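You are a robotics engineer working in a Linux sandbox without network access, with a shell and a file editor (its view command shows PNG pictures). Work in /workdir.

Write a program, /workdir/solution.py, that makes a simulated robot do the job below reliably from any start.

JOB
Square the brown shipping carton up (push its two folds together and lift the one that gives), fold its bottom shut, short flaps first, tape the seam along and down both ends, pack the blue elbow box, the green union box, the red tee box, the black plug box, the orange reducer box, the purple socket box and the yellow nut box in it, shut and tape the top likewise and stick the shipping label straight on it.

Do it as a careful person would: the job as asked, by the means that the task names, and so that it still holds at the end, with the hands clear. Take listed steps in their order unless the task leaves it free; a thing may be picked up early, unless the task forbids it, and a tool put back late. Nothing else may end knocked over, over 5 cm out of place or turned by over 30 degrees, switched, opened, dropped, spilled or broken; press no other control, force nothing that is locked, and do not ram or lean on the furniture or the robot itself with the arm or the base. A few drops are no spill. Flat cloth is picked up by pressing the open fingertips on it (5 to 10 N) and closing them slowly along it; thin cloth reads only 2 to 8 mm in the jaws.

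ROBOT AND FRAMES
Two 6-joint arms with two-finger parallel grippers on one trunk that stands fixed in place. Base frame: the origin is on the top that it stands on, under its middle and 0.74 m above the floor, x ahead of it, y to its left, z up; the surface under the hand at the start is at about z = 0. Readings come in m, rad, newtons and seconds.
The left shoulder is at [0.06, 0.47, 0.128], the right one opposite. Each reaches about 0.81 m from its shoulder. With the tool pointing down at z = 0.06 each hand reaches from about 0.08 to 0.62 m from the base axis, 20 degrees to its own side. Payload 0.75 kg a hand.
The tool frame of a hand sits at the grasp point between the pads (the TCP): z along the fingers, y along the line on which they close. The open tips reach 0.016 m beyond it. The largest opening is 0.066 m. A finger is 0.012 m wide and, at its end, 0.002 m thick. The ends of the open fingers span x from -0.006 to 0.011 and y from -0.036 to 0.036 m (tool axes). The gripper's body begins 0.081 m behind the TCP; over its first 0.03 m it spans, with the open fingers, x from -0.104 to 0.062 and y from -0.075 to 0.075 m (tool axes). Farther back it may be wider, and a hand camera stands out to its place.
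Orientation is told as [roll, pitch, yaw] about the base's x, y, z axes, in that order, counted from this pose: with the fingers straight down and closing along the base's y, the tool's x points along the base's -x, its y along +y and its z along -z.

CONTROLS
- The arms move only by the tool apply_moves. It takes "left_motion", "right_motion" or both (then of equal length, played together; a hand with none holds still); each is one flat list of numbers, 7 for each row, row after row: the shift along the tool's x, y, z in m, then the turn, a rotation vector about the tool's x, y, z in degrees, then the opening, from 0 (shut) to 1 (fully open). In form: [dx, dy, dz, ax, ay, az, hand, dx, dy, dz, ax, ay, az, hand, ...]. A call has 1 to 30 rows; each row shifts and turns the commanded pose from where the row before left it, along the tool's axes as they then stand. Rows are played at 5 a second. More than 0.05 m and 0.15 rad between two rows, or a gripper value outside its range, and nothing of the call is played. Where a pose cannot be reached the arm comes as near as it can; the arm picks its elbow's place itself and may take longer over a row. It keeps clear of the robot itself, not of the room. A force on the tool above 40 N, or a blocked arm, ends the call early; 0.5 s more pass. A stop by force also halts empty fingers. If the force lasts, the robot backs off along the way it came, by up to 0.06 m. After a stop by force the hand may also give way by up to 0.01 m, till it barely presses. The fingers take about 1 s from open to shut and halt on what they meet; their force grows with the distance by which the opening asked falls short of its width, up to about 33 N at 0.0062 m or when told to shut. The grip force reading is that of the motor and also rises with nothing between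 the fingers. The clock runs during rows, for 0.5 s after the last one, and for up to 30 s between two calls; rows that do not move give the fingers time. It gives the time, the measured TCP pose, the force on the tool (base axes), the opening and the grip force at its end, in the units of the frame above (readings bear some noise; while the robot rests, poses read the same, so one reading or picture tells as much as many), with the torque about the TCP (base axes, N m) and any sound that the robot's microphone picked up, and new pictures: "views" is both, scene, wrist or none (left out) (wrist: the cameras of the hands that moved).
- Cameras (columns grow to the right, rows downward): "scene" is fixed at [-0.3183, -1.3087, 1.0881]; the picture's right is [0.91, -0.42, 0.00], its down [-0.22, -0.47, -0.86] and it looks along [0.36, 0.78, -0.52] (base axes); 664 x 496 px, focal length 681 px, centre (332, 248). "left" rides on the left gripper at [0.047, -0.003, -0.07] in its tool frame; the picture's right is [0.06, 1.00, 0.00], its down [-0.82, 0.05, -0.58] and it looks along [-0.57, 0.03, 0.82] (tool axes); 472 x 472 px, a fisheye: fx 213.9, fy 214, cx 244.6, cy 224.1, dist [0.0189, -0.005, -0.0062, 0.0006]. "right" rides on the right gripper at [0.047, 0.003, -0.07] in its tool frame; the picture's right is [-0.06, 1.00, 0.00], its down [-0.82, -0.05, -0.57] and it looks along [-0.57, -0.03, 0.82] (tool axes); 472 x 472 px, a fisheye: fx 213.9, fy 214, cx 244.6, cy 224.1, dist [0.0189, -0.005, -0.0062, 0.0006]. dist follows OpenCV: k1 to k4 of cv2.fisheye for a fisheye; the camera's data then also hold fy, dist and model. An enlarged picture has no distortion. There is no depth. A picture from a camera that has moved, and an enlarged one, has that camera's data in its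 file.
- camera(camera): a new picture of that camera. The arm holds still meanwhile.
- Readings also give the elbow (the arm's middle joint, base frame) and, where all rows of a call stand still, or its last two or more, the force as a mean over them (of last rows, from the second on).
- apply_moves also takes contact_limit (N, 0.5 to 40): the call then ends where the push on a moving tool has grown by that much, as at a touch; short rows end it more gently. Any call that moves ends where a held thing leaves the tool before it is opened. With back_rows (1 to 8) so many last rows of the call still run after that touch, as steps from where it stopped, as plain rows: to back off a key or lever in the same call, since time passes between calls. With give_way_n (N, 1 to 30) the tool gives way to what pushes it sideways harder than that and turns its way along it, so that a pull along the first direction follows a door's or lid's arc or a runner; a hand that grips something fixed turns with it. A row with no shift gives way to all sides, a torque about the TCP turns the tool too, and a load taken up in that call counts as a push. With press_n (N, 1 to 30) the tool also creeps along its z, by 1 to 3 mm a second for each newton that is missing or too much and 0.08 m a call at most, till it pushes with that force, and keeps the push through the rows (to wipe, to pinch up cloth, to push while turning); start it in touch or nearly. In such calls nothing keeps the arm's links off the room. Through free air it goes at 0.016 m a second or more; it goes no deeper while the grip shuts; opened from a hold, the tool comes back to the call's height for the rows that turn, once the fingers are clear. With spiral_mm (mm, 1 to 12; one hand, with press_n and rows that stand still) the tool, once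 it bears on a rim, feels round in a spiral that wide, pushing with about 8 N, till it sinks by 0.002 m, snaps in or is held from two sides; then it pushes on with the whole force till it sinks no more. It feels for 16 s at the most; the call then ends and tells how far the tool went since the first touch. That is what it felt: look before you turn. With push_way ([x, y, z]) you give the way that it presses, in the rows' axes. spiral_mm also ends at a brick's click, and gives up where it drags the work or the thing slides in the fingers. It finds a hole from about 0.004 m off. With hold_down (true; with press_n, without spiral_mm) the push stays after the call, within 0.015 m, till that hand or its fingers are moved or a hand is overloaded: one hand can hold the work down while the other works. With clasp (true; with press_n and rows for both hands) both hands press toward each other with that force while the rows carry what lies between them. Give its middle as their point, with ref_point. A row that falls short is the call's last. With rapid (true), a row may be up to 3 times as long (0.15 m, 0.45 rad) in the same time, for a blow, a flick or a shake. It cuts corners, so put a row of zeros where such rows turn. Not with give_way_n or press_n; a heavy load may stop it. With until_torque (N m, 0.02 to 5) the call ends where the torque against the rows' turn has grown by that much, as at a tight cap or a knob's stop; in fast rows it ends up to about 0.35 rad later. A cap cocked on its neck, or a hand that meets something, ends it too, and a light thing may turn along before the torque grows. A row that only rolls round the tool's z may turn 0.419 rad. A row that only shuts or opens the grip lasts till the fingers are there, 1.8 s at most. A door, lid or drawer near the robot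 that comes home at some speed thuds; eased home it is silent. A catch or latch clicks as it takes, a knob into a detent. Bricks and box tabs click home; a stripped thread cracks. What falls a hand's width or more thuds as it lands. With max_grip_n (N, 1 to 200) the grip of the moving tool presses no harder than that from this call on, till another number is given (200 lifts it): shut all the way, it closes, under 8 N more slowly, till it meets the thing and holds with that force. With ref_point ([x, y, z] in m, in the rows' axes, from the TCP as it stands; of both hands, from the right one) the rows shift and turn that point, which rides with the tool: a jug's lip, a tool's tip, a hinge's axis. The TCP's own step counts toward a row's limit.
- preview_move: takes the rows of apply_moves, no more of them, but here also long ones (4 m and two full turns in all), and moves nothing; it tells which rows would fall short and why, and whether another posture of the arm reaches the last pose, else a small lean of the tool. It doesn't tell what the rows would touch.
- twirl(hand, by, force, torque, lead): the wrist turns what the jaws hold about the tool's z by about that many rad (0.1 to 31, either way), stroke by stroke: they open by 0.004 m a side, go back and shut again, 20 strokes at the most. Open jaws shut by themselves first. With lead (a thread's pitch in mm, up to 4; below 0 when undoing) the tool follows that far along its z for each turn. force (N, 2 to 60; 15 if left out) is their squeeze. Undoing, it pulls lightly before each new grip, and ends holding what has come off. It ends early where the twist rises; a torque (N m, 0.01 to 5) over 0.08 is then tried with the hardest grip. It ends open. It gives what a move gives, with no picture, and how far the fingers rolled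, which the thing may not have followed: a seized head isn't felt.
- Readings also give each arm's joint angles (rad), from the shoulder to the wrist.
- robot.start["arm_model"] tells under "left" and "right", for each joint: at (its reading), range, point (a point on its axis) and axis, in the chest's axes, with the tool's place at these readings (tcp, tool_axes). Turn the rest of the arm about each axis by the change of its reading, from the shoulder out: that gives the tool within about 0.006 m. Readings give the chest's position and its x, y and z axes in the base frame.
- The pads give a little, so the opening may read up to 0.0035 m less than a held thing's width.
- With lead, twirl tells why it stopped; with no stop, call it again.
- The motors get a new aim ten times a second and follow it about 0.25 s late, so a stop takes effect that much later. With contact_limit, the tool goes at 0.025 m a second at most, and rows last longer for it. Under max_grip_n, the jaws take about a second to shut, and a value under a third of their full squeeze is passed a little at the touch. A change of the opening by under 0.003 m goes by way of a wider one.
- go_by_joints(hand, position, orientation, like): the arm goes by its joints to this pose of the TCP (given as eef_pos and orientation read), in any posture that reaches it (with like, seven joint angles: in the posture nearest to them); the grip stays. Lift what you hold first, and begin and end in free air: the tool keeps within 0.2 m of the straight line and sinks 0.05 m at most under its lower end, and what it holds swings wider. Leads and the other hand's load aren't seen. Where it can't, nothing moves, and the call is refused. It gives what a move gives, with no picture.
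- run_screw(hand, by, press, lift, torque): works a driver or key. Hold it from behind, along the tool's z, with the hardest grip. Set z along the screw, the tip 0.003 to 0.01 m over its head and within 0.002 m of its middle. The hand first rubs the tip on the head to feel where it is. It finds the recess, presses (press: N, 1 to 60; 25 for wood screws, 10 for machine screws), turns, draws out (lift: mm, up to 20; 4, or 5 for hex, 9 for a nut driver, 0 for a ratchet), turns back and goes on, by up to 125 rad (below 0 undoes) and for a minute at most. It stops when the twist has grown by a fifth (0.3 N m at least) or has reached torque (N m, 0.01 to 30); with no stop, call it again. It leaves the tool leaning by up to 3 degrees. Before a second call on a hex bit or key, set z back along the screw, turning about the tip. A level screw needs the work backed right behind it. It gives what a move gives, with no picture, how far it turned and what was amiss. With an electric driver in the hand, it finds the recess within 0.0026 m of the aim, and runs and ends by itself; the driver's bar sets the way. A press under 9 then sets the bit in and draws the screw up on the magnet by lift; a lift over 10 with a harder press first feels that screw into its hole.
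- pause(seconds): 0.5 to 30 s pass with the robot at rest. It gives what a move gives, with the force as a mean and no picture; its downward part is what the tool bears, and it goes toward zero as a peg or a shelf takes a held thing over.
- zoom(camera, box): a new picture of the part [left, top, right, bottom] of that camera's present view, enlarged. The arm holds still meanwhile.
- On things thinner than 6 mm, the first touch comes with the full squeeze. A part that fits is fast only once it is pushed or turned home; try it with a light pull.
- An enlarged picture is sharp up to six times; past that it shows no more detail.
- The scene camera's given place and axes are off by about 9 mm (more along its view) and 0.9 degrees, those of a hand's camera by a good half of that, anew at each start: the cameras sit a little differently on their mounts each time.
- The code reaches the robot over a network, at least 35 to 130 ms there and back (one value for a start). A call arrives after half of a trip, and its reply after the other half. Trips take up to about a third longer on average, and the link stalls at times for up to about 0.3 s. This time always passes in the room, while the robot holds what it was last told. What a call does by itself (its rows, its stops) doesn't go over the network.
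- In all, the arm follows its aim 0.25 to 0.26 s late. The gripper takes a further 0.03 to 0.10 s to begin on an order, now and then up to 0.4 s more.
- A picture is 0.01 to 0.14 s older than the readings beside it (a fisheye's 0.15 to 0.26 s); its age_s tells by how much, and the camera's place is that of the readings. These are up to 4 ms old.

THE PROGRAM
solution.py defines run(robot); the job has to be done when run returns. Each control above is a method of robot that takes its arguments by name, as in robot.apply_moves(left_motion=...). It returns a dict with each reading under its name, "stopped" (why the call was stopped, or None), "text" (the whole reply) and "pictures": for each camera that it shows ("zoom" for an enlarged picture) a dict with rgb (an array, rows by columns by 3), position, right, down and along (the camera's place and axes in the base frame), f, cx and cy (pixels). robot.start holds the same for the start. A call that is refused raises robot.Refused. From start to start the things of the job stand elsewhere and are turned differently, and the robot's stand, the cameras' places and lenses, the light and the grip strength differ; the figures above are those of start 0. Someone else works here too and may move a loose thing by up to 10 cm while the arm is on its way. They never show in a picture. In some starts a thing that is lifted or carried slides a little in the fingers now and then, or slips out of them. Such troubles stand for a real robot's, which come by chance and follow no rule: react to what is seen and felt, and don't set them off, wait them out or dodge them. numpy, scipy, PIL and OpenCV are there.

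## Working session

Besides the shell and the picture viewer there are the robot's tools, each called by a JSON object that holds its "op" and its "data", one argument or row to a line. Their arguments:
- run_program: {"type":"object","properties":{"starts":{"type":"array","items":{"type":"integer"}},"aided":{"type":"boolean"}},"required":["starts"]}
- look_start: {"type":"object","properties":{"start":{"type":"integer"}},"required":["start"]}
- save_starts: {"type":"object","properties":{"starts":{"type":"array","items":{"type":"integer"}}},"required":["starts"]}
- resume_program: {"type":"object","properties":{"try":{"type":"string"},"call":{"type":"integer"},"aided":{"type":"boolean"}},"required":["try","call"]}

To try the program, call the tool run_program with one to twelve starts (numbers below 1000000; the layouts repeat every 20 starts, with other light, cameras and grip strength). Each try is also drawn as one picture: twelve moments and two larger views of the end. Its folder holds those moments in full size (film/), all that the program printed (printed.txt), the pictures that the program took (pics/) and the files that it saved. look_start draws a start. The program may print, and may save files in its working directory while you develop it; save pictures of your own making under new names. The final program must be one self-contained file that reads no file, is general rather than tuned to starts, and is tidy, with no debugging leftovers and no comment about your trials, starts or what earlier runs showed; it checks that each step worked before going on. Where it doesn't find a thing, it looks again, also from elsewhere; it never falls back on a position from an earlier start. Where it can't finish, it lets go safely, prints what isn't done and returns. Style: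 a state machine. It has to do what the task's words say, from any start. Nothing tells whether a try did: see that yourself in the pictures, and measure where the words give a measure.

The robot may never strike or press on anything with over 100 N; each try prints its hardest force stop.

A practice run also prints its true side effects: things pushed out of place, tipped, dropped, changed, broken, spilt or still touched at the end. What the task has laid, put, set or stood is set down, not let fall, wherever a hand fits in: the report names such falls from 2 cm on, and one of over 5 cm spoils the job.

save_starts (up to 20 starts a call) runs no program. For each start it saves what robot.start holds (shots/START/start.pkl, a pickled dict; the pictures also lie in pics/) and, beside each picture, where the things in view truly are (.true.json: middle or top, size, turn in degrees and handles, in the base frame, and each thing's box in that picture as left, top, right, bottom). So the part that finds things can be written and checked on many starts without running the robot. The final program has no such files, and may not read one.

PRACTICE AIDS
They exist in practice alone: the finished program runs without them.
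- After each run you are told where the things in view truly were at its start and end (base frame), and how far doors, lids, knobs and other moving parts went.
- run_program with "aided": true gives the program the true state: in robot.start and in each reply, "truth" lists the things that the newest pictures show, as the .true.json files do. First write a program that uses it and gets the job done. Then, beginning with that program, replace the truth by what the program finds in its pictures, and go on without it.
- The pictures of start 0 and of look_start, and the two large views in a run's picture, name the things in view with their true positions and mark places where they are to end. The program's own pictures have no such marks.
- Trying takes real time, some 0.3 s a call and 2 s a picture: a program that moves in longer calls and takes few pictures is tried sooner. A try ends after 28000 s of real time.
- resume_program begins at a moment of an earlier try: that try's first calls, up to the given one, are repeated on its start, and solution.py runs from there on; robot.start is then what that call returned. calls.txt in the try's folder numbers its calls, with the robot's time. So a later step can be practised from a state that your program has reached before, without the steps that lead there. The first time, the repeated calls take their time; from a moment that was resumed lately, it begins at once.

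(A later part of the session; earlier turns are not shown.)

```bash
cd /workdir; cat src/m_tape.py
```

```text
# ---------------------------------------------------------------- taping

GUN_GRIP, GUN_OPENING, LOOSE_GRIP, HANDLE = np.array([-0.054, -0.017, -0.0035]), 0.046, 0.034, 0.024
ROLLER_PRESS = 0.01
GUN_IN_HAND = turn(1, 25 * DEG) @ FINGERS_DOWN @ HALF_ROLL
GUN_HELD = as_state(-GUN_IN_HAND.T @ GUN_GRIP, GUN_IN_HAND.T)
GUN_UPRIGHT = np.column_stack([-Z, X, -Y])
GUN_WAYS = [(abs(turned) / 45 + 0.15 * (swivel == 0), turned, swivel, toward) for turned in (0, 4, -4, 8, -8, 13, -13, 18, -18)
            for swivel, toward in ((0, -90), (0, 90), (-60, -30), (-80, 0), (65, 20))]


def gun_rising(p, G, swivel, toward):
    """Poses of the gun from lying flat to hanging free. Lifted flat it would twist in the pads,
    so it is swivelled to suit the wrist and tipped over while the bench still bears it."""
    swivelled = turn(2, swivel * DEG) @ G
    axis = cross(Z, heading(azimuth_of(swivelled[:, 0]) + toward))
    axes = [turn(2, share * swivel * DEG) @ G for share in (0, 0.33, 0.66, 1)]
    axes += [rot(axis * angle * DEG) @ swivelled for angle in (16, 32, 48, 64)]
    poses = [(p * FLAT + (0.002 - (GUN_CORNERS @ R.T)[:, 2].min()) * Z, R) for R in axes]
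    return poses + [(poses[-1][0] + 0.06 * Z, axes[-1])]


class Taping(Folding):
    def gun_grip(self, hand, turned, swivel, toward):
        """Take the lying gun by its handle. Fingers that come askew keep off the roll until the gun lies straight."""
        p, G = self.belief.pose("gun")
        shy = 0.0005 * max(0, -turned) * X
        first, G = p + G @ (GUN_GRIP - shy), turn(2, turned * DEG) @ G
        point, R = first + G @ shy, G @ GUN_IN_HAND
        return {"hover": [Pose(first - 0.1 * R[:, 2], R, GUN_OPENING)],
                "down": [Pose(first - back * R[:, 2], R, GUN_OPENING) for back in (0.04, 0)],
                "settle": [Pose(point, R, LOOSE_GRIP)],
                "lift": [Pose(p + G @ GUN_GRIP, G @ GUN_IN_HAND, 0.0)
                         for p, G in gun_rising(point - G @ GUN_GRIP, G, swivel, toward)]}

    def pick_gun(self):
        arms, belief = self.arms, self.belief
        self.inspect("gun", ["right"])
        p, G = belief.pose("gun")
        arms.walls[0] = max(arms.walls[0], (p + GUN_CORNERS @ G.T)[:, 0].max() + 0.03)
        lifts = [(cost, self.gun_grip("right", *way)["lift"], way) for cost, *way in GUN_WAYS]
        with belief.supposing():
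            belief["gun"][:], belief.holder["gun"] = GUN_HELD, "right"
            choices = arms.rate("right", lifts, Room(arms, "right", other=False), 10, least=0.004)
        script = self.prepare("gun", self.gun_grip, {"right": [(-choice.score, *choice.option[2]) for choice in choices]})
        if "gun" not in self.dropped and (self.gun_home is None or norm(belief.pose("gun")[0] - self.gun_left_at) > 0.025):
            self.gun_home = belief.pose("gun")
            self.gun_left_at = self.gun_home[0]
        script.run("down", step=0.009, slack=0.009)
        arms.grip(right=0.0)
        for _ in range(3):  # each squeeze turns the handle straighter between the pads, until it gets no thinner
            before = arms.width("right")
            arms.grip(right=LOOSE_GRIP)
            script.run("settle")
            arms.grip(right=0.0)
            if before - arms.width("right") < 0.0003:
                break
        if not HANDLE - 0.006 < arms.width("right") < HANDLE + 0.005:
            arms.grip(right=GUN_OPENING)
            belief.loosen("gun", JUST_FOUND)
            raise Trouble("the gun's handle was missed")
        arms.hold("gun", "right", np.zeros(6))
        belief.set("gun", GUN_HELD, [0.003, 0.0005, 0.002, 0.004, 0.01, 0.01])
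        script.run("lift", step=0.012)

    def doubt_gun(self, angle):
        """The gun can pivot between the pads."""
        state = self.belief["gun"]
        self.belief.loosen("gun", [0.002, 0, 0.002])
        self.belief.stretch("gun", np.r_[cross(Y, state[:3]), 0, 0, 1] * angle * DEG)

    def gun_return(self, hand, turned, swivel, toward, righted):
        """The way back down. A gun that has pivoted in the fingers can be left for the bench to turn straight."""
        state, down = self.belief["gun"], []
        pivot = rotvec(attitude(GUN_HELD) @ attitude(state).T)[1]
        corners = state[:3] + GUN_CORNERS @ attitude(state).T
        way = gun_rising(self.gun_home[0], turn(2, turned * DEG) @ self.gun_home[1], swivel, toward)
        for spared, pose in zip((0, 0, 0, 0, 0.2, 0.5, 0.8, 1), way):
            p, R, _ = self.holding("gun", *pose)
            R = R @ turn(1, -righted * pivot)
            down.insert(0, Pose(p + spared * max(0, -(p + corners @ R.T)[:, 2].min()) * Z, R, 0.0))
        opened = down[-1]._replace(opening=GUN_OPENING)
        return {"hover": [shifted(down[0], 0.06 * Z)], "down": down, "open": [opened] * 2,
                "leave": [shifted(opened, -0.1 * opened.R[:, 2])]}

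    def put_gun_back(self):
        belief = self.belief
        self.doubt_gun(8)
        self.glance("gun", ["right"])
        self.doubt_gun(4)
        ways = [(1.5 * cost + 0.1 * righted + 0.2 * (toward == 90), turned, swivel, toward, righted)
                for cost, turned, swivel, toward in GUN_WAYS for righted in (0, 0.5, 1)]
        script = self.prepare("gun", self.gun_return, {"right": ways})
        script.run("down", step=0.012)
        belief.let_go("gun", JUST_FOUND)
        self.dropped.add("gun")
        belief.set("gun", as_state(self.gun_home[0], turn(2, script.variants["right"][0] * DEG) @ self.gun_home[1]), JUST_FOUND)
        script.run("open", "leave", step=0.02)
        if not self.glance("gun", ["right"]).confirms("gun"):
            self.inspect("gun", ["right"])
        self.gun_left_at = belief.pose("gun")[0]
        self.dropped.discard("gun")

    def gun_is_home(self):
        p, G = self.belief.pose("gun")
        return norm(p - self.gun_home[0]) < 0.035 and norm(rotvec(G @ self.gun_home[1].T)) < 25 * DEG

    def gun_stroke(self, twist, deeper=0.0):
        """The roller runs up the far end, along the seam and down the near end. It hops the edges, on which it would
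        catch. Against the ends the gun gives in the fingers, so there the hand is twisted further to press it on."""
        site, hop = self.site("left"), self.edge_hop

        def at(s, z, tilt=0, twist=0, w=0.0):
            w += -0.003 if s > END else 0.007 * ramp(s, -0.08, -0.13) - 0.001
            z -= deeper * (tilt > 40)
            G = site.R @ turn(2, 1.5 * DEG * (s > END)) @ turn(1, -tilt * DEG) @ GUN_UPRIGHT
            pose = self.holding("gun", site.top(s, w, ROLLER_RADIUS + 0.001 + z) - G @ ROLLER, G)
            return pose._replace(R=rot(site.R[:, 1] * twist * DEG) @ pose.R)

        return {"hover": [at(0.17, 0.06)], "hold": [], "lower": [at(0.15, 0, 6), at(0.141, -0.052, 14)],
                "touch": [at(0.12, -0.052, 14)], "stick": [at(0.12, -0.052, 14, twist), at(0.12, -0.049, 14, twist)],
                "climb": [at(0.12, -0.048, 14, twist + 2), at(0.12, 0.002 - hop, 14, twist + 5, w=-0.004),
                          at(0.114, 0.014, 5, w=-0.004)],
                "edge": [at(END - hop + 0.002, 0.015), at(END - hop, -0.012), at(0.075, -0.012)], "aside": [],
                "along": [at(-0.08, -0.012)], "anchor": [], "over": [at(-0.103, -0.012, 12), at(-0.118, -0.012, 18)],
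                "tilt": [at(-0.132, -0.008, 26), at(-0.146, -0.009, 36)],
                "meet": [at(-0.134, -0.014, 49), at(-0.122, -0.017, 52)],
                "down": [at(-0.122, -0.017, 52, -twist - 4), at(-0.122, -0.048, 52, -twist - 4)],
                "off": [at(-0.132, -0.03, 47, -twist / 2)],
                "tear": [at(-0.15, 0.04, 25), at(-0.11, 0.08, 6)], "leave": [at(-0.06, 0.09)]}

    def steadying(self, flip, azimuth, aside, pitch):
        """The left hand first holds the flaps shut, and then the carton down."""
        site = self.site("left")
        first = np.clip(self.folds()[0].min(), 42, 90)

        def across(fold, lift=0.0):
            inward, up = swung(fold, 0.055, 0.003)
            return tip_pose(site.by_long(HALF, up + lift + 0.005, 0), site.axes(azimuth, 60, 180 * flip),
                            min(FULL_OPENING, 2 * (HALF - inward) - 0.003))

        def beside(z, out=0.0):
            return tip_pose(site.top(0.02, 0.058 + out, z), site.axes(aside, pitch, 180 * flip), 0.0)

        return {"hover": [across(first, 0.05)],
                "hold": [across(first, 0.01), across(first), across((first + 90) / 2), across(90), across(90, -0.012)],
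                "aside": [across(90, 0.02), across(90, 0.06), beside(0.06, 0.025)],
                "anchor": [beside(0.02), beside(-0.013)], "leave": [beside(0.06, 0.025)]}

    def stroking(self, hand, *variant):
        return self.gun_stroke(*variant) if hand == "right" else self.steadying(*variant)

    STROKES = {"right": [(0, 14)],
               "left": [(abs(azimuth) / 150 + abs(aside + 50) / 150 + (pitch - 45) / 150, flip, azimuth, aside, pitch)
                        for flip in (0, 1) for azimuth in (0, -12) for aside in (-50, -65, -35) for pitch in (45, 57)]}

    def tape(self):
        """One strip. The sound of the unwinding tape tells that it has taken."""
        arms = self.arms
        self.doubt_gun(8)
        script = self.prepare("carton", self.stroking, self.STROKES, UPPER_FLAPS)
        if "gun" in self.eyes.unsure:
            raise Trouble("the gun does not sit in the fingers as it should")
        self.expect_flaps(90, 90, 89, doubt=1, shift=0.006)
        script.run("hold", step=0.01, slack=0.027)
        script.run("lower", step=0.02, slack=0.015)
        arms.heard = ""
        script.run("touch", step=0.008)
        for twist in range(6, 27, 4):
            script.stages["right"] = self.gun_stroke(twist)
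            script.run("stick")
            if "rip" in arms.heard:
                break
        else:
            script.run("touch", "lower", "hover", step=0.016)
            raise Trouble("the tape did not take on the far end")
        script.run("climb", step=0.008)
        self.eyes.sealed, self.eyes.doubts = True, []
        self.doubt_gun(6)
        self.glance("gun", ["right"])
        script.stages["right"] = self.gun_stroke(twist)
        arms.heard = ""
        script.run("edge", step=0.008)
        if "snap" in arms.heard:  # the strip has parted there, so the next one is to hop the edge more closely
            self.edge_hop = max(0.003, self.edge_hop - 0.004)
        script.run("aside", step=0.02)
        script.run("along", step=0.008)
        deeper = np.clip(1.3 * (ROLLER_PRESS - arms.held_back("right")[2]), 0, 0.008)  # a light press: the roller rides high
        script.run("anchor", "over", "tilt", step=0.008)
        for more in range(3):
            script.stages["right"] = self.gun_stroke(twist + 5 * more, deeper + 0.004 * more)
            arms.heard = ""
            script.run("meet", "down", "off", step=0.008)
            if "rip" in arms.heard:
                break
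        script.run("tear", "leave", step=0.016)

    def tape_cover(self, views):
        """The shares of the seam, and of a tail down either end, on which the pictures show tape."""
        site, covers = self.site("left"), []
        lines = [(Z, [site.top(s, 0) for s in np.linspace(-0.1, 0.1, 21)])]
        lines += [(end * site.R[:, 0], [site.top(end * (END + CARD / 2), 0, -z) for z in np.linspace(0.012, 0.038, 7)])
                  for end in (1, -1)]
        for normal, line in lines:
            points = np.array(line)[:, None] + np.array([-0.04, -0.011, 0.011, 0.04])[:, None] * site.R[:, 1]
            taped = np.zeros(len(line), bool)
            for view in views:
                pixels = view.pixels(points)
                rgb = view.sample(pixels)
                seen = (view.shows(pixels) & (unit(view.p - points) @ normal > 0.25) & (robot_likeness(rgb) < 0.5)).all(axis=1)
                tint = np.log(rgb[..., 0] + 0.02) - np.log(rgb[..., 2] + 0.02)
                taped |= seen & (np.abs(tint[:, [1, 2]] - tint[:, [0, 3]]).min(axis=1) > 0.17)
            covers.append(taped.mean())
        return covers

    def tape_holds(self):
        """Look at the carton from both ends: does tape run all along the seam and down the ends?"""
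        options = {}
        for h in HANDS:
            site = self.site(h)
            options[h] = [(abs(aside) / 120 + abs(pitch - 45) / 80 + abs(distance - 0.22) * 4,
                           [vantage(site.top(-END, 0), azimuth_of(site.R[:, 0]) + aside, pitch, distance)])
                          for aside in (0, 20, -20, 40, -40) for pitch in (45, 35, 55) for distance in (0.22, 0.17)]
        self.go(self.arms.choose(options, other=False))
        views = [self.eyes.look(h) for h in HANDS] + [self.eyes.close_up(self.belief.pose("carton")[0], 0.24)]
        if not self.eyes.study(views).confirms("carton"):
            self.eyes.sealed = False
            raise Trouble("the carton is not as expected")
        return min(self.tape_cover(views)) > 0.84
```

```bash
cd /workdir; cat src/g_eyes.py src/h_handwork.py
```

```text
# ---------------------------------------------------------------- finding and following the things

UNMOVED = np.array([0.0003, 0.0003, 0, 0.2 * DEG, 0, 0])
JUST_FOUND = np.array([0.007, 0.007, 0.0004, 7 * DEG, 0.002, 0.002])
IN_PADS = np.array([0.005, 0.0007, 0.005, 0.6 * DEG, 0.6 * DEG, 4 * DEG])
ANY_WAY_UP = np.array([0.008, 0.008, 0.006, 8 * DEG, 10 * DEG, 8 * DEG])
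FOLDED_FLAT, FLAT_LEVEL = 2 * DEG, 0.0066
BOX_STANCES = ((BOX_SIZE[2] / 2, 0, 0), (BOX_SIZE[1] / 2, 90 * DEG, 0), (BOX_SIZE[0] / 2, 0, 89.5 * DEG))


def lying_carton(middle, yaw, skew):
    """The state of the carton on its front wall, with the flaps straight."""
    level = CARD + WIDTH / 2 * np.sin(skew)
    return np.r_[middle[:2], level, yaw, 90 * DEG, 0, skew, np.zeros(8)]


def framed_prints(view, height):
    """Middle and direction of the white patches in a black frame that, at this height, are the size of a box's print."""
    found, white = [], view.rgb.min(axis=2)
    for level in (0.45, 0.7):
        _, patches, stats, _ = cv2.connectedComponentsWithStats((white > level).astype(np.uint8), connectivity=4)
        for k in np.flatnonzero((stats[:, cv2.CC_STAT_AREA] > 50) & (stats[:, cv2.CC_STAT_AREA] < 20000)):
            patch = (patches == k).astype(np.uint8)
            rays = view.rays(cv2.convexHull(cv2.findNonZero(patch))[:, 0])
            if rays[:, 2].max() < -0.3 and view.p[2] > height:
                corners = view.p + rays * (height - view.p[2]) / rays[:, 2:]
                middle, size, angle = cv2.minAreaRect(corners[:, :2].astype(np.float32))
                surround = view.rgb[cv2.dilate(patch, np.ones((5, 5), np.uint8)) > patch]
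                if (0.038 < max(size) < 0.066 and 0.015 < min(size) < 0.032 and np.ptp(surround, axis=1).mean() < 0.14
                        and all(norm(middle - other) > 0.006 for other, _ in found)):
                    found.append((np.array(middle), (angle + 90 * (size[0] < size[1])) * DEG))
    return found


class Eyes:
    """Takes pictures and keeps the estimate in step with them."""

    def __init__(self, robot, arms):
        self.robot, self.arms, self.belief = robot, arms, arms.belief
        self.white, self.whole = {}, {}
        self.tumbled, self.unsure, self.doubts = set(), set(), []
        self.stowed, self.floors, self.sealed, self.gun_fallen = [], (0,), False, False

    def view(self, camera, picture):
        if camera != "scene" and picture.get("model") == "fisheye":
            self.arms.settle(camera, picture)
        balls = np.vstack([self.arms.balls(h)[:ARM_BALLS - 1 if h == camera else LOAD.start] for h in HANDS])
        view = View(picture, camera, self.belief, balls, self.white.get(camera))
        self.white[camera] = view.white
        self.whole.setdefault(camera, view)
        return view

    def look(self, camera):
        return self.view(camera, self.robot.camera(camera=camera)["pictures"][camera])

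    def close_up(self, point, radius, camera="scene"):
        """An enlarged picture of a ball of space."""
        whole = self.whole[camera]
        whole.place()
        half = np.minimum(whole.focal[0] * radius / norm(point - whole.p), whole.size[1] / 2) * whole.size / whole.size[1]
        centre = np.clip(whole.pixels(np.asarray(point, float)), half, whole.size - half)
        box = np.round(np.r_[centre - half, centre + half]).astype(int).tolist()
        return self.view(camera, self.robot.zoom(camera=camera, box=box)["pictures"]["zoom"])

    def study(self, views, fingers=False, guesses=()):
        """Refine the whole estimate. What is not where it should be is searched for in the same pictures."""
        belief = self.belief
        names = [n for n in belief.things() if n in THINGS or fingers and n.split()[0] in [v.camera for v in views]]
        for name in names:
            if name in THINGS and name != "leaflet":
                belief.loosen(name, UNMOVED)
        before = belief.snapshot()
        match = fit_edges(views, names)
        lost = [n for n in names if match.denies(n) or n == "carton" and (guesses or match.flaws(n))
                or n == "gun" and {0, 1} & set(match.flaws(n))]
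        lost = [n for n in lost if n in THINGS and n not in self.stowed]
        doubted = [n for n in BOXES if match.doubts(n) and n not in (*lost, *self.stowed, *belief.holder)]
        if lost or doubted:
            belief.restore(before)
            for name in doubted:
                self.seek(name, views)
            for name in lost:
                if not (self.seek_carton(views, guesses) if name == "carton" else self.seek(name, views)):
                    self.unsure.add(name)
                    if name != "gun" or name not in belief.holder:
                        names.remove(name)
            match = fit_edges(views, names) if names else Match()
        self.unsure -= {name for name in names if match.confirms(name)}
        if match.confirms("carton"):
            self.doubts = []
        return match

    def trial(self, name, state, spread, views, alone=False):
        """How well a thing's outline can be fitted from one starting state; the estimate stays as it is."""
        belief = self.belief
        with belief.supposing():
            if alone:
                belief.cov[:] = 0
            belief.set(name, state, spread)
            match = fit_edges(views, [name], rounds=3)
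            fitted = belief[name].copy()
        for view in views:
            view.place()
        seen, matched = match.tally(name)
        unmistakable = name != "black" or match.confirms(name, 1, least=7) or matched > 0.8 * (match.name == name).sum() > 15
        return Trial(matched - 0.8 * (seen - matched), match.confirms(name) and unmistakable, fitted)

    def over_carton(self, point):
        p, R = self.belief.pose("carton")
        return (np.abs((point - p) @ R)[:2] < (LENGTH / 2, WIDTH / 2)).all()

    def glimpses(self, name, view):
        """Whether a box's colour shows where the box should be; the black one has its print instead."""
        p, R = self.belief.pose(name)
        top = p + np.abs(R[2]) @ BOX_SIZE / 2 * Z
        if name == "black":
            return any(norm(middle - p[:2]) < 0.025 for middle, _ in framed_prints(view, top[2]))
        grid = np.linspace(-0.035, 0.035, 25)
        pixels = view.pixels(top + np.array([[(x, y, 0) for x in grid] for y in grid]))
        return likeness(view.sample(pixels), name).mean() > 0.1

    def guesses(self, name, colours):
        """States in which a thing would explain a patch of its colour."""
        if name in BOXES:
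            stances = BOX_STANCES if name in self.tumbled else BOX_STANCES[:1]
            return [[(*p[:2], floor + z, yaw, roll, pitch) for z, roll, pitch in stances for yaw in np.arange(4) * np.pi / 4]
                    for floor in self.floors for p, area in colours.patches(name, floor + 0.022)
                    if 0.0005 < area < 0.007 and self.may_lie(name, p) and (floor == 0 or self.over_carton(p))]
        if name == "carton":
            return [[lying_carton(p, yaw * DEG, FOLDED_FLAT) for yaw in (-120, -90, -60)]
                    for p, area in colours.patches("card", FLAT_LEVEL) if area > 0.008]
        if name == "feeder":
            return [[(*p[:2], FEEDER_SIZE[2] / 2, yaw * DEG, 0, 0) for yaw in (-130, -90, -50)]
                    for p, area in colours.patches("slate", 0.04) if 0.002 < area < 0.03]
        if name == "gun":
            turns = range(0, 360, 40) if name in self.tumbled else (-35, 0, 35)
            states = [np.array([0, 0, GUN_WIDTH / 2, yaw * DEG, 0, 0]) for yaw in turns]
            return [[state + np.r_[(p - attitude(state) @ ROLL) * FLAT, 0, 0, 0] for state in states]
                    for p, area in colours.patches("tape", 0.035) if 0.002 < area < 0.016]
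        if name == "leaflet":
            return [[(x, y, 0, 0, 0, 30 * DEG) for x in (0.46, 0.54)] for y in (-0.03, 0.04, 0.11)]
        return []

    def by_print(self, view):
        """States in which the black box would explain a white patch; it has no colour to be found by."""
        states = []
        for top in np.add(self.floors, BOX_SIZE[2]):
            for middle, yaw in framed_prints(view, top):
                states += [np.r_[np.r_[middle, top] - turn(2, a) @ PRINT_AT, a, 0, 0] for a in (yaw, yaw + np.pi)]
        if "black" in self.belief:
            states += [self.belief["black"] + a * np.eye(6)[3] for a in (0, np.pi)]
        return [state for state in states if self.may_lie("black", state[:3])]

    def may_lie(self, name, p):
        """A box lies on the bench, in the carton or on a box in it, and not where another one is."""
        others = [p - self.belief.pose(n)[0] for n in BOXES if n != name and n in self.belief and n not in self.unsure]
        borne = p[2] < 0.05 or self.over_carton(p) and any(norm(away[:2]) < 0.04 for away in others)
        return borne and p[1] > -0.2 and all(norm(away) > 0.03 for away in others)

    def seek(self, name, views):
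        """Search each picture for a thing that rests on the bench. Tells whether it was found."""
        belief = self.belief
        if name in belief.holder:
            return self.seek_held(name, views)
        if name not in THINGS:
            return False
        if name == "gun" and self.gun_fallen:
            return self.seek_fallen_gun(views)
        reach = {"carton": 0.09, "feeder": 0.05, "leaflet": 0.045}.get(name, 0.02)
        swing = (8 if name == "leaflet" else 22) * DEG
        spread = np.r_[JUST_FOUND, 0.002, np.full(8, 0.004)] if name == "carton" else JUST_FOUND
        anywhere = name not in belief or name in self.unsure or name in self.tumbled
        trials = []
        for view in views:
            colours = ColourMap(view, name)
            groups = [group for group in self.guesses(name, colours) if anywhere or norm(group[0][:2] - belief[name][:2]) < 0.18]
            found = [best_by_colour([colours], group, reach, swing) for group in groups[:8]]
            turns = range(0, 360 if name == "black" else 180 if name in BOXES else 1, 45)
            starts = [state + turned * DEG * np.eye(len(state))[3]
                      for state, support, _ in sorted(found, key=lambda f: -f[1] * f[2])[:2]
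                      if support > (0.1 if name == "leaflet" else 0.35) for turned in turns]
            if name == "black":
                starts += [state for state in self.by_print(view) if anywhere or norm(state[:2] - belief[name][:2]) < 0.18]
            elif name in BOXES and name in belief:
                starts.append(belief[name].copy())
            trials += [(self.trial(name, state, spread, [view], alone=True), view) for state in starts]
        trials = [(trial, view) for trial, view in trials if trial.good]
        if trials:
            best, view = max(trials, key=lambda pair: pair[0].score)
            belief.set(name, best.state, spread)
            belief.tie(name, view.p, view.twists())
        return bool(trials)

    def seek_fallen_gun(self, views):
        """A gun that has fallen may lie on either side, stand on edge or lean on something."""
        starts = []
        for view in views:
            colours, found = ColourMap(view, "gun"), []
            reds = [p for p, _ in colours.patches("red", 0.05, 0.2)]
            rolls = [p for p, area in colours.patches("tape", 0.05, 0.1)
                     if 0.0015 < area < 0.02 and any(norm(p - red) < 0.1 for red in reds)]
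            for p, pitch, roll in itertools.product(rolls[:2], (0, -20, 22, 44), range(0, 360, 30)):
                axes = [attitude(np.array([0, 0, 0, yaw, roll, pitch]) * DEG) for yaw in range(0, 360, 40)]
                height = -((GUN_CORNERS - ROLL) @ axes[0][2]).min()
                middle = view.p + (p - view.p) * (height - view.p[2]) / (0.05 - view.p[2])
                found.append(best_by_colour([colours], [as_state(middle - G @ ROLL, G) for G in axes], 0.025, 20 * DEG))
            starts += [state for state, support, _ in sorted(found, key=lambda f: -f[1] * f[2])[:5] if support > 0.35]
        trials = [self.trial("gun", self.trial("gun", state, ANY_WAY_UP, views).state, ANY_WAY_UP, views) for state in starts]
        best = max((trial for trial in trials if trial.good), key=lambda trial: trial.score, default=None)
        if best:
            self.belief.set("gun", best.state, ANY_WAY_UP)
        return bool(best)

    def seek_held(self, name, views):
        """A held thing can pivot about the line between the pads, and slide across it."""
        p, R = self.belief[name][:3].copy(), attitude(self.belief[name])
        for slides in ([0 * Z], [0.012 * Z, 0.024 * Z, 0.014 * X, -0.014 * X, 0.018 * (Z + X), 0.018 * (Z - X)]):
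            starts = [as_state(pivot @ p + slide, pivot @ R)
                      for slide in slides for pivot in turn(1, np.arange(-56, 41, 8) * DEG)]
            best = max((self.trial(name, state, IN_PADS, views) for state in starts), key=lambda t: t.score)
            if best.good:
                self.belief.set(name, best.state, IN_PADS)
                return True
        return False

    def seek_carton(self, views, guesses):
        """Search round the carton's expected state and some others, then for the flaps that do not fit."""
        belief = self.belief
        spread = np.maximum(belief.spread("carton"), np.r_[0.008, 0.008, 0, 4 * DEG, np.zeros(11)])
        starts = [belief["carton"].copy(), *guesses, *self.doubts]
        trials = [self.trial("carton", state, spread, views) for state in starts]
        for turned in (0, 40, -40) if "carton" in self.unsure else (0,):
            if not max(trials, key=lambda t: t.score).good:
                maps, spin = [ColourMap(view, "carton") for view in views], turned * DEG * np.eye(len(spread))[3]
                moved = [best_by_colour(maps, [state + spin], 0.09, 25 * DEG)[0] for state in starts]
                trials += [self.trial("carton", state, spread, views) for state in moved]
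        best = max(trials, key=lambda t: t.score)
        before = belief.snapshot()
        belief.set("carton", best.state, spread)
        if belief["carton"][SKEW] > 45 * DEG and abs(belief["carton"][4]) < 20 * DEG and not self.sealed:
            for flap in (FRONT, BACK, RIGHT, LEFT):
                self.seek_flap(views, flap)
            best = self.trial("carton", belief["carton"].copy(), belief.spread("carton"), views)
        if not best.good:
            belief.restore(before)
        return best.good

    def seek_flap(self, views, flap):
        """Try an upper flap at every angle, and take the best if it is clearly better than the expected one."""
        state = self.belief["carton"]

        def support(angle):
            state[UPPER + flap], total = angle, 0.0
            for view in views:
                outline = Outline(view, ["carton"], only=4 + flap)
                if len(outline.point):
                    offsets, strength, hidden = outline.search(8)
                    near = np.abs(offsets) < 1 + 0.003 * view.focal[0] / outline.dist[:, None]
                    met = ((strength > 0.15) & near).any(axis=1)
                    total += met.sum() - 0.7 * (~met & ~hidden & ~outline.alike).sum()
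            return total

        expected = state[UPPER + flap]
        angles = np.r_[expected, np.arange(-70, 96, 5) * DEG]
        scores = np.array([support(angle) for angle in angles])
        state[UPPER + flap] = expected
        if scores.max() > max(scores[0], 0) + 8:
            self.belief.set("carton", [angles[scores.argmax()]], [4 * DEG], first=UPPER + flap)


Trial = collections.namedtuple("Trial", "score good state")


# ---------------------------------------------------------------- what all the skills share

BENCH_MIDDLE = np.array([0.3, 0.0, 0.0])


def vantage(target, azimuth, pitch, distance, roll=0.0, opening=FULL_OPENING):
    """The pose from which a hand's camera sees a point just clear of the fingers."""
    sight = heading(azimuth, pitch)
    R = rot(sight * roll * DEG) @ frame(sight, heading(azimuth + 90)) @ turn(1, 15 * DEG)
    return Pose(target - distance * sight - R @ CAMERA_AT["left"], R, opening)


def rolled(R, flip):
    return R @ HALF_ROLL if flip else R


class Script:
    """Named stages of poses for one or both hands."""

    def __init__(self, arms, stages, variants):
        self.arms, self.stages, self.variants = arms, stages, variants

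    def run(self, *names, step=0.012, slack=None, must=True):
        """Play stages; slack is how far a hand may be held back at the end of each before it counts as jammed."""
        for name in names:
            paths = {h: stages[name] for h, stages in self.stages.items() if stages.get(name)}
            self.arms.follow(step=step, must=must, **paths)
            for h in paths:
                if slack and norm(self.arms.held_back(h)) > slack:
                    self.arms.learn_from_jam(h)
                    raise Trouble(f"the {h} hand jammed at '{name}'")

    def press(self, name, limit):
        """Play a stage of both hands, its end in short steps, until one is held back that far. Tells whether none was."""
        paths = {h: stages[name] for h, stages in self.stages.items()}
        steps = [{h: path[:-2] for h, path in paths.items()}]
        steps += [{h: [between(path[k - 1], path[k], share)] for h, path in paths.items()}
                  for k in (-2, -1) for share in (0.5, 1)]
        for step in steps:
            self.arms.follow(step=0.01, **step)
            if max(norm(self.arms.held_back(h)) for h in paths) > limit + 0.005 * (step is steps[-1]):
                return False
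        return True


class Handwork:
    def __init__(self, robot):
        self.robot, self.belief = robot, Belief()
        self.arms = Arms(robot, self.belief)
        self.eyes = Eyes(robot, self.arms)

    def open_to(self, openings):
        changed = {h: opening for h, opening in openings.items()
                   if abs(opening - self.arms.opening[h]) > 0.001 and not self.belief.held_by(h)}
        if changed:
            self.arms.grip(**changed)

    def go(self, choices):
        """Travel to the first poses of the choices. An idle arm that is in the way steps aside."""
        self.open_to({h: choice.option[1][0].opening for h, choice in choices.items()})
        pace = 0.6 if "gun" in self.belief.holder or "label" in self.belief.holder else 1.0
        goals = {h: choice.start for h, choice in choices.items()}
        for h, choice in choices.items():
            if OTHER[h] not in choices:
                room = Room(self.arms, h)
                if ball_gaps(room.balls(choice.postures, choice.openings), room.other).min() < 0.05:
                    self.rest(OTHER[h])
        try:
            self.arms.travel(pace, **goals)
        except NoPath:
            self.rest(*HANDS)
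            self.arms.travel(pace, **goals)

    def rest(self, *hands):
        """Bring hands out of the way, each over its own side of the bench."""
        for h in hands:
            spots = [(0.01 * k, [Pose(np.array([x, y * SIDE[h], z]), turn(1, -lean * DEG) @ FINGERS_DOWN, self.arms.opening[h])])
                     for k, (z, x, y, lean) in enumerate(itertools.product((0.24, 0.3), (0.36, 0.3), (0.42, 0.36), (20, 45)))]
            choice = self.arms.choose({h: spots}, other=False)[h]
            self.arms.travel(0.6 if self.belief.held_by(h) else 1.0, **{h: choice.start})

    def face(self, target, hands, attempt=0, distance=0.3, pitch=45):
        """Turn hand cameras on a point, from another side at each attempt."""
        options = {}
        for h in hands:
            bearing = azimuth_of(target - SHOULDER[h]) + (0, 30, -30, 55)[attempt % 4] * SIDE[h]
            options[h] = [(abs(aside) / 200 + abs(steeper) / 150 + abs(share - 1),
                           [vantage(target, bearing + aside, min(88, pitch + steeper), share * distance)])
                          for aside in (0, -25, 25, -55, 55) for steeper in (0, 15, -15, 35) for share in (1, 0.8, 1.2)]
        self.go(self.arms.choose(options, other=False))

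    def glance(self, name, hands, guesses=()):
        """Look at a thing from where the hands are, and with the scene camera."""
        radius = 0.24 if name in ("carton", "gun") else 0.14
        views = [self.eyes.look(h) for h in hands] + [self.eyes.close_up(self.belief.pose(name)[0], radius)]
        return self.eyes.study(views, guesses=guesses)

    def inspect(self, name, hands=HANDS, guesses=(), pitch=45):
        """Step back and look a thing over; if it does not show, look from elsewhere."""
        for attempt in range(4):
            target = self.belief.pose(name)[0]
            self.face(target + 0.3 * target[2] * Z, hands, attempt, pitch=pitch)
            match = self.glance(name, hands, guesses)
            if match.confirms(name):
                return match
            self.eyes.tumbled.add(name)
            if name != "carton" and attempt and self.search(name):
                return self.glance(name, hands)
        raise Trouble(f"the {name} is not to be seen")

    def search(self, name):
        """Look the whole bench over for a thing."""
        spots = [np.array([x, y, 0.0]) for y in (0.38, 0.15, -0.2, -0.42) for x in (0.08, 0.25, 0.48)]
        usual = self.belief.pose(name)[0] if name in self.belief else np.array([0.3, 0.35 if name in BOXES else -0.3, 0])
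        if self.seen(name, "scene"):
            return True
        for spot in sorted(spots, key=lambda spot: norm(spot - usual)):
            hand = "left" if spot[1] > 0 else "right"
            hand = OTHER[hand] if self.belief.held_by(hand) else hand
            try:
                self.face(spot, [hand], pitch=60)
            except Trouble:
                continue
            if self.seen(name, hand):
                return True
        return False

    def seen(self, name, camera):
        views = [self.eyes.look(camera)]
        return self.eyes.seek(name, views) and self.eyes.study(views).confirms(name)

    def options(self, maker, variants):
        """Options for Arms.choose from a maker of stages; the two hands' stages are padded to equal length."""
        if not all(variants.values()):
            raise NoWay("there is no way to choose from")
        made = {h: [(cost, maker(h, *variant), variant) for cost, *variant in variants[h]] for h in variants}
        samples = [made[h][0][1] for h in made]
        lengths = {name: max(len(stages.get(name, ())) for stages in samples) for name in max(samples, key=len)}

        def flatten(stages):
            poses = []
            for name, length in lengths.items():
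                poses += stages.get(name, [])
                poses += poses[-1:] * (length - len(stages.get(name, ())))
            return poses

        return {h: [(cost, flatten(stages), variant) for cost, stages, variant in made[h]] for h in made}

    def score(self, maker, variants, ignore=(), touch=()):
        """How well the best of the variants suits the arms; -1 if none does."""
        try:
            return min(choice.score for choice in self.arms.choose(self.options(maker, variants), ignore, touch, False).values())
        except Trouble:
            return -1

    def easiest(self, maker, alternatives, ignore=(), touch=()):
        return max(alternatives, key=lambda variants: self.score(maker, variants, ignore, touch))

    def script(self, maker, variants):
        return Script(self.arms, {h: maker(h, *variant) for h, variant in variants.items()}, variants)

    def prepare(self, name, maker, variants, ignore=(), touch=None):
        """Choose how the hands work on a thing, go to the first poses, and aim anew after a last look.

        The maker gives a hand's stages for a variant; variants lists (cost, *variant) for each hand.
        """
        for _ in range(4):
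            choices = self.arms.choose(self.options(maker, variants), ignore, touch or [name], other=False)
            self.go(choices)
            if self.glance(name, list(variants)).doubts(name):
                self.glance(name, list(variants))
            if name in self.eyes.unsure and name not in self.belief.holder:
                self.inspect(name, list(variants))
                continue
            script = self.script(maker, {h: choice.option[2] for h, choice in choices.items()})
            if all(steps_between(choice.option[1][0], script.stages[h]["hover"][0], 0.02, 8 * DEG) == 1
                   for h, choice in choices.items()):
                return script
        raise Trouble(f"the {name} does not stay in one place")

    def withdraw(self, hand, distance=0.07):
        """Draw a hand back from whatever it is at, by the first way that the arm can go."""
        pose = self.arms.pose(hand)
        back = -pose.R[:, 2]
        ways = [Z, back + 0.7 * Z] if self.belief.held_by(hand) else [back + 0.7 * Z, Z, back]
        if self.belief.held_by(hand) == "gun" and self.arms.limit_margin(hand, self.arms.posture(hand)) < 0.06:
            ways.insert(0, Z + unit(SHOULDER[hand] - pose.p) * FLAT)
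        for share, way in itertools.product((1, 0.5), ways):
            try:
                return self.arms.follow(must=False, **{hand: [Pose(pose.p + share * distance * unit(way))]})
            except Trouble:
                continue
        return False

    def bear_down(self, hands, depth, least=0.012):
        """Lower fingertips that are near a surface until their aim lies this deep in it."""
        for _ in range(4):
            lacking = {h: depth - self.arms.held_back(h)[2] for h in hands}
            if max(abs(value) for value in lacking.values()) < 0.0013:
                return
            self.arms.follow(step=0.004, **{h: [Pose(self.arms.pose(h).p - np.clip(value, -least, least) * Z)]
                                            for h, value in lacking.items()})
```

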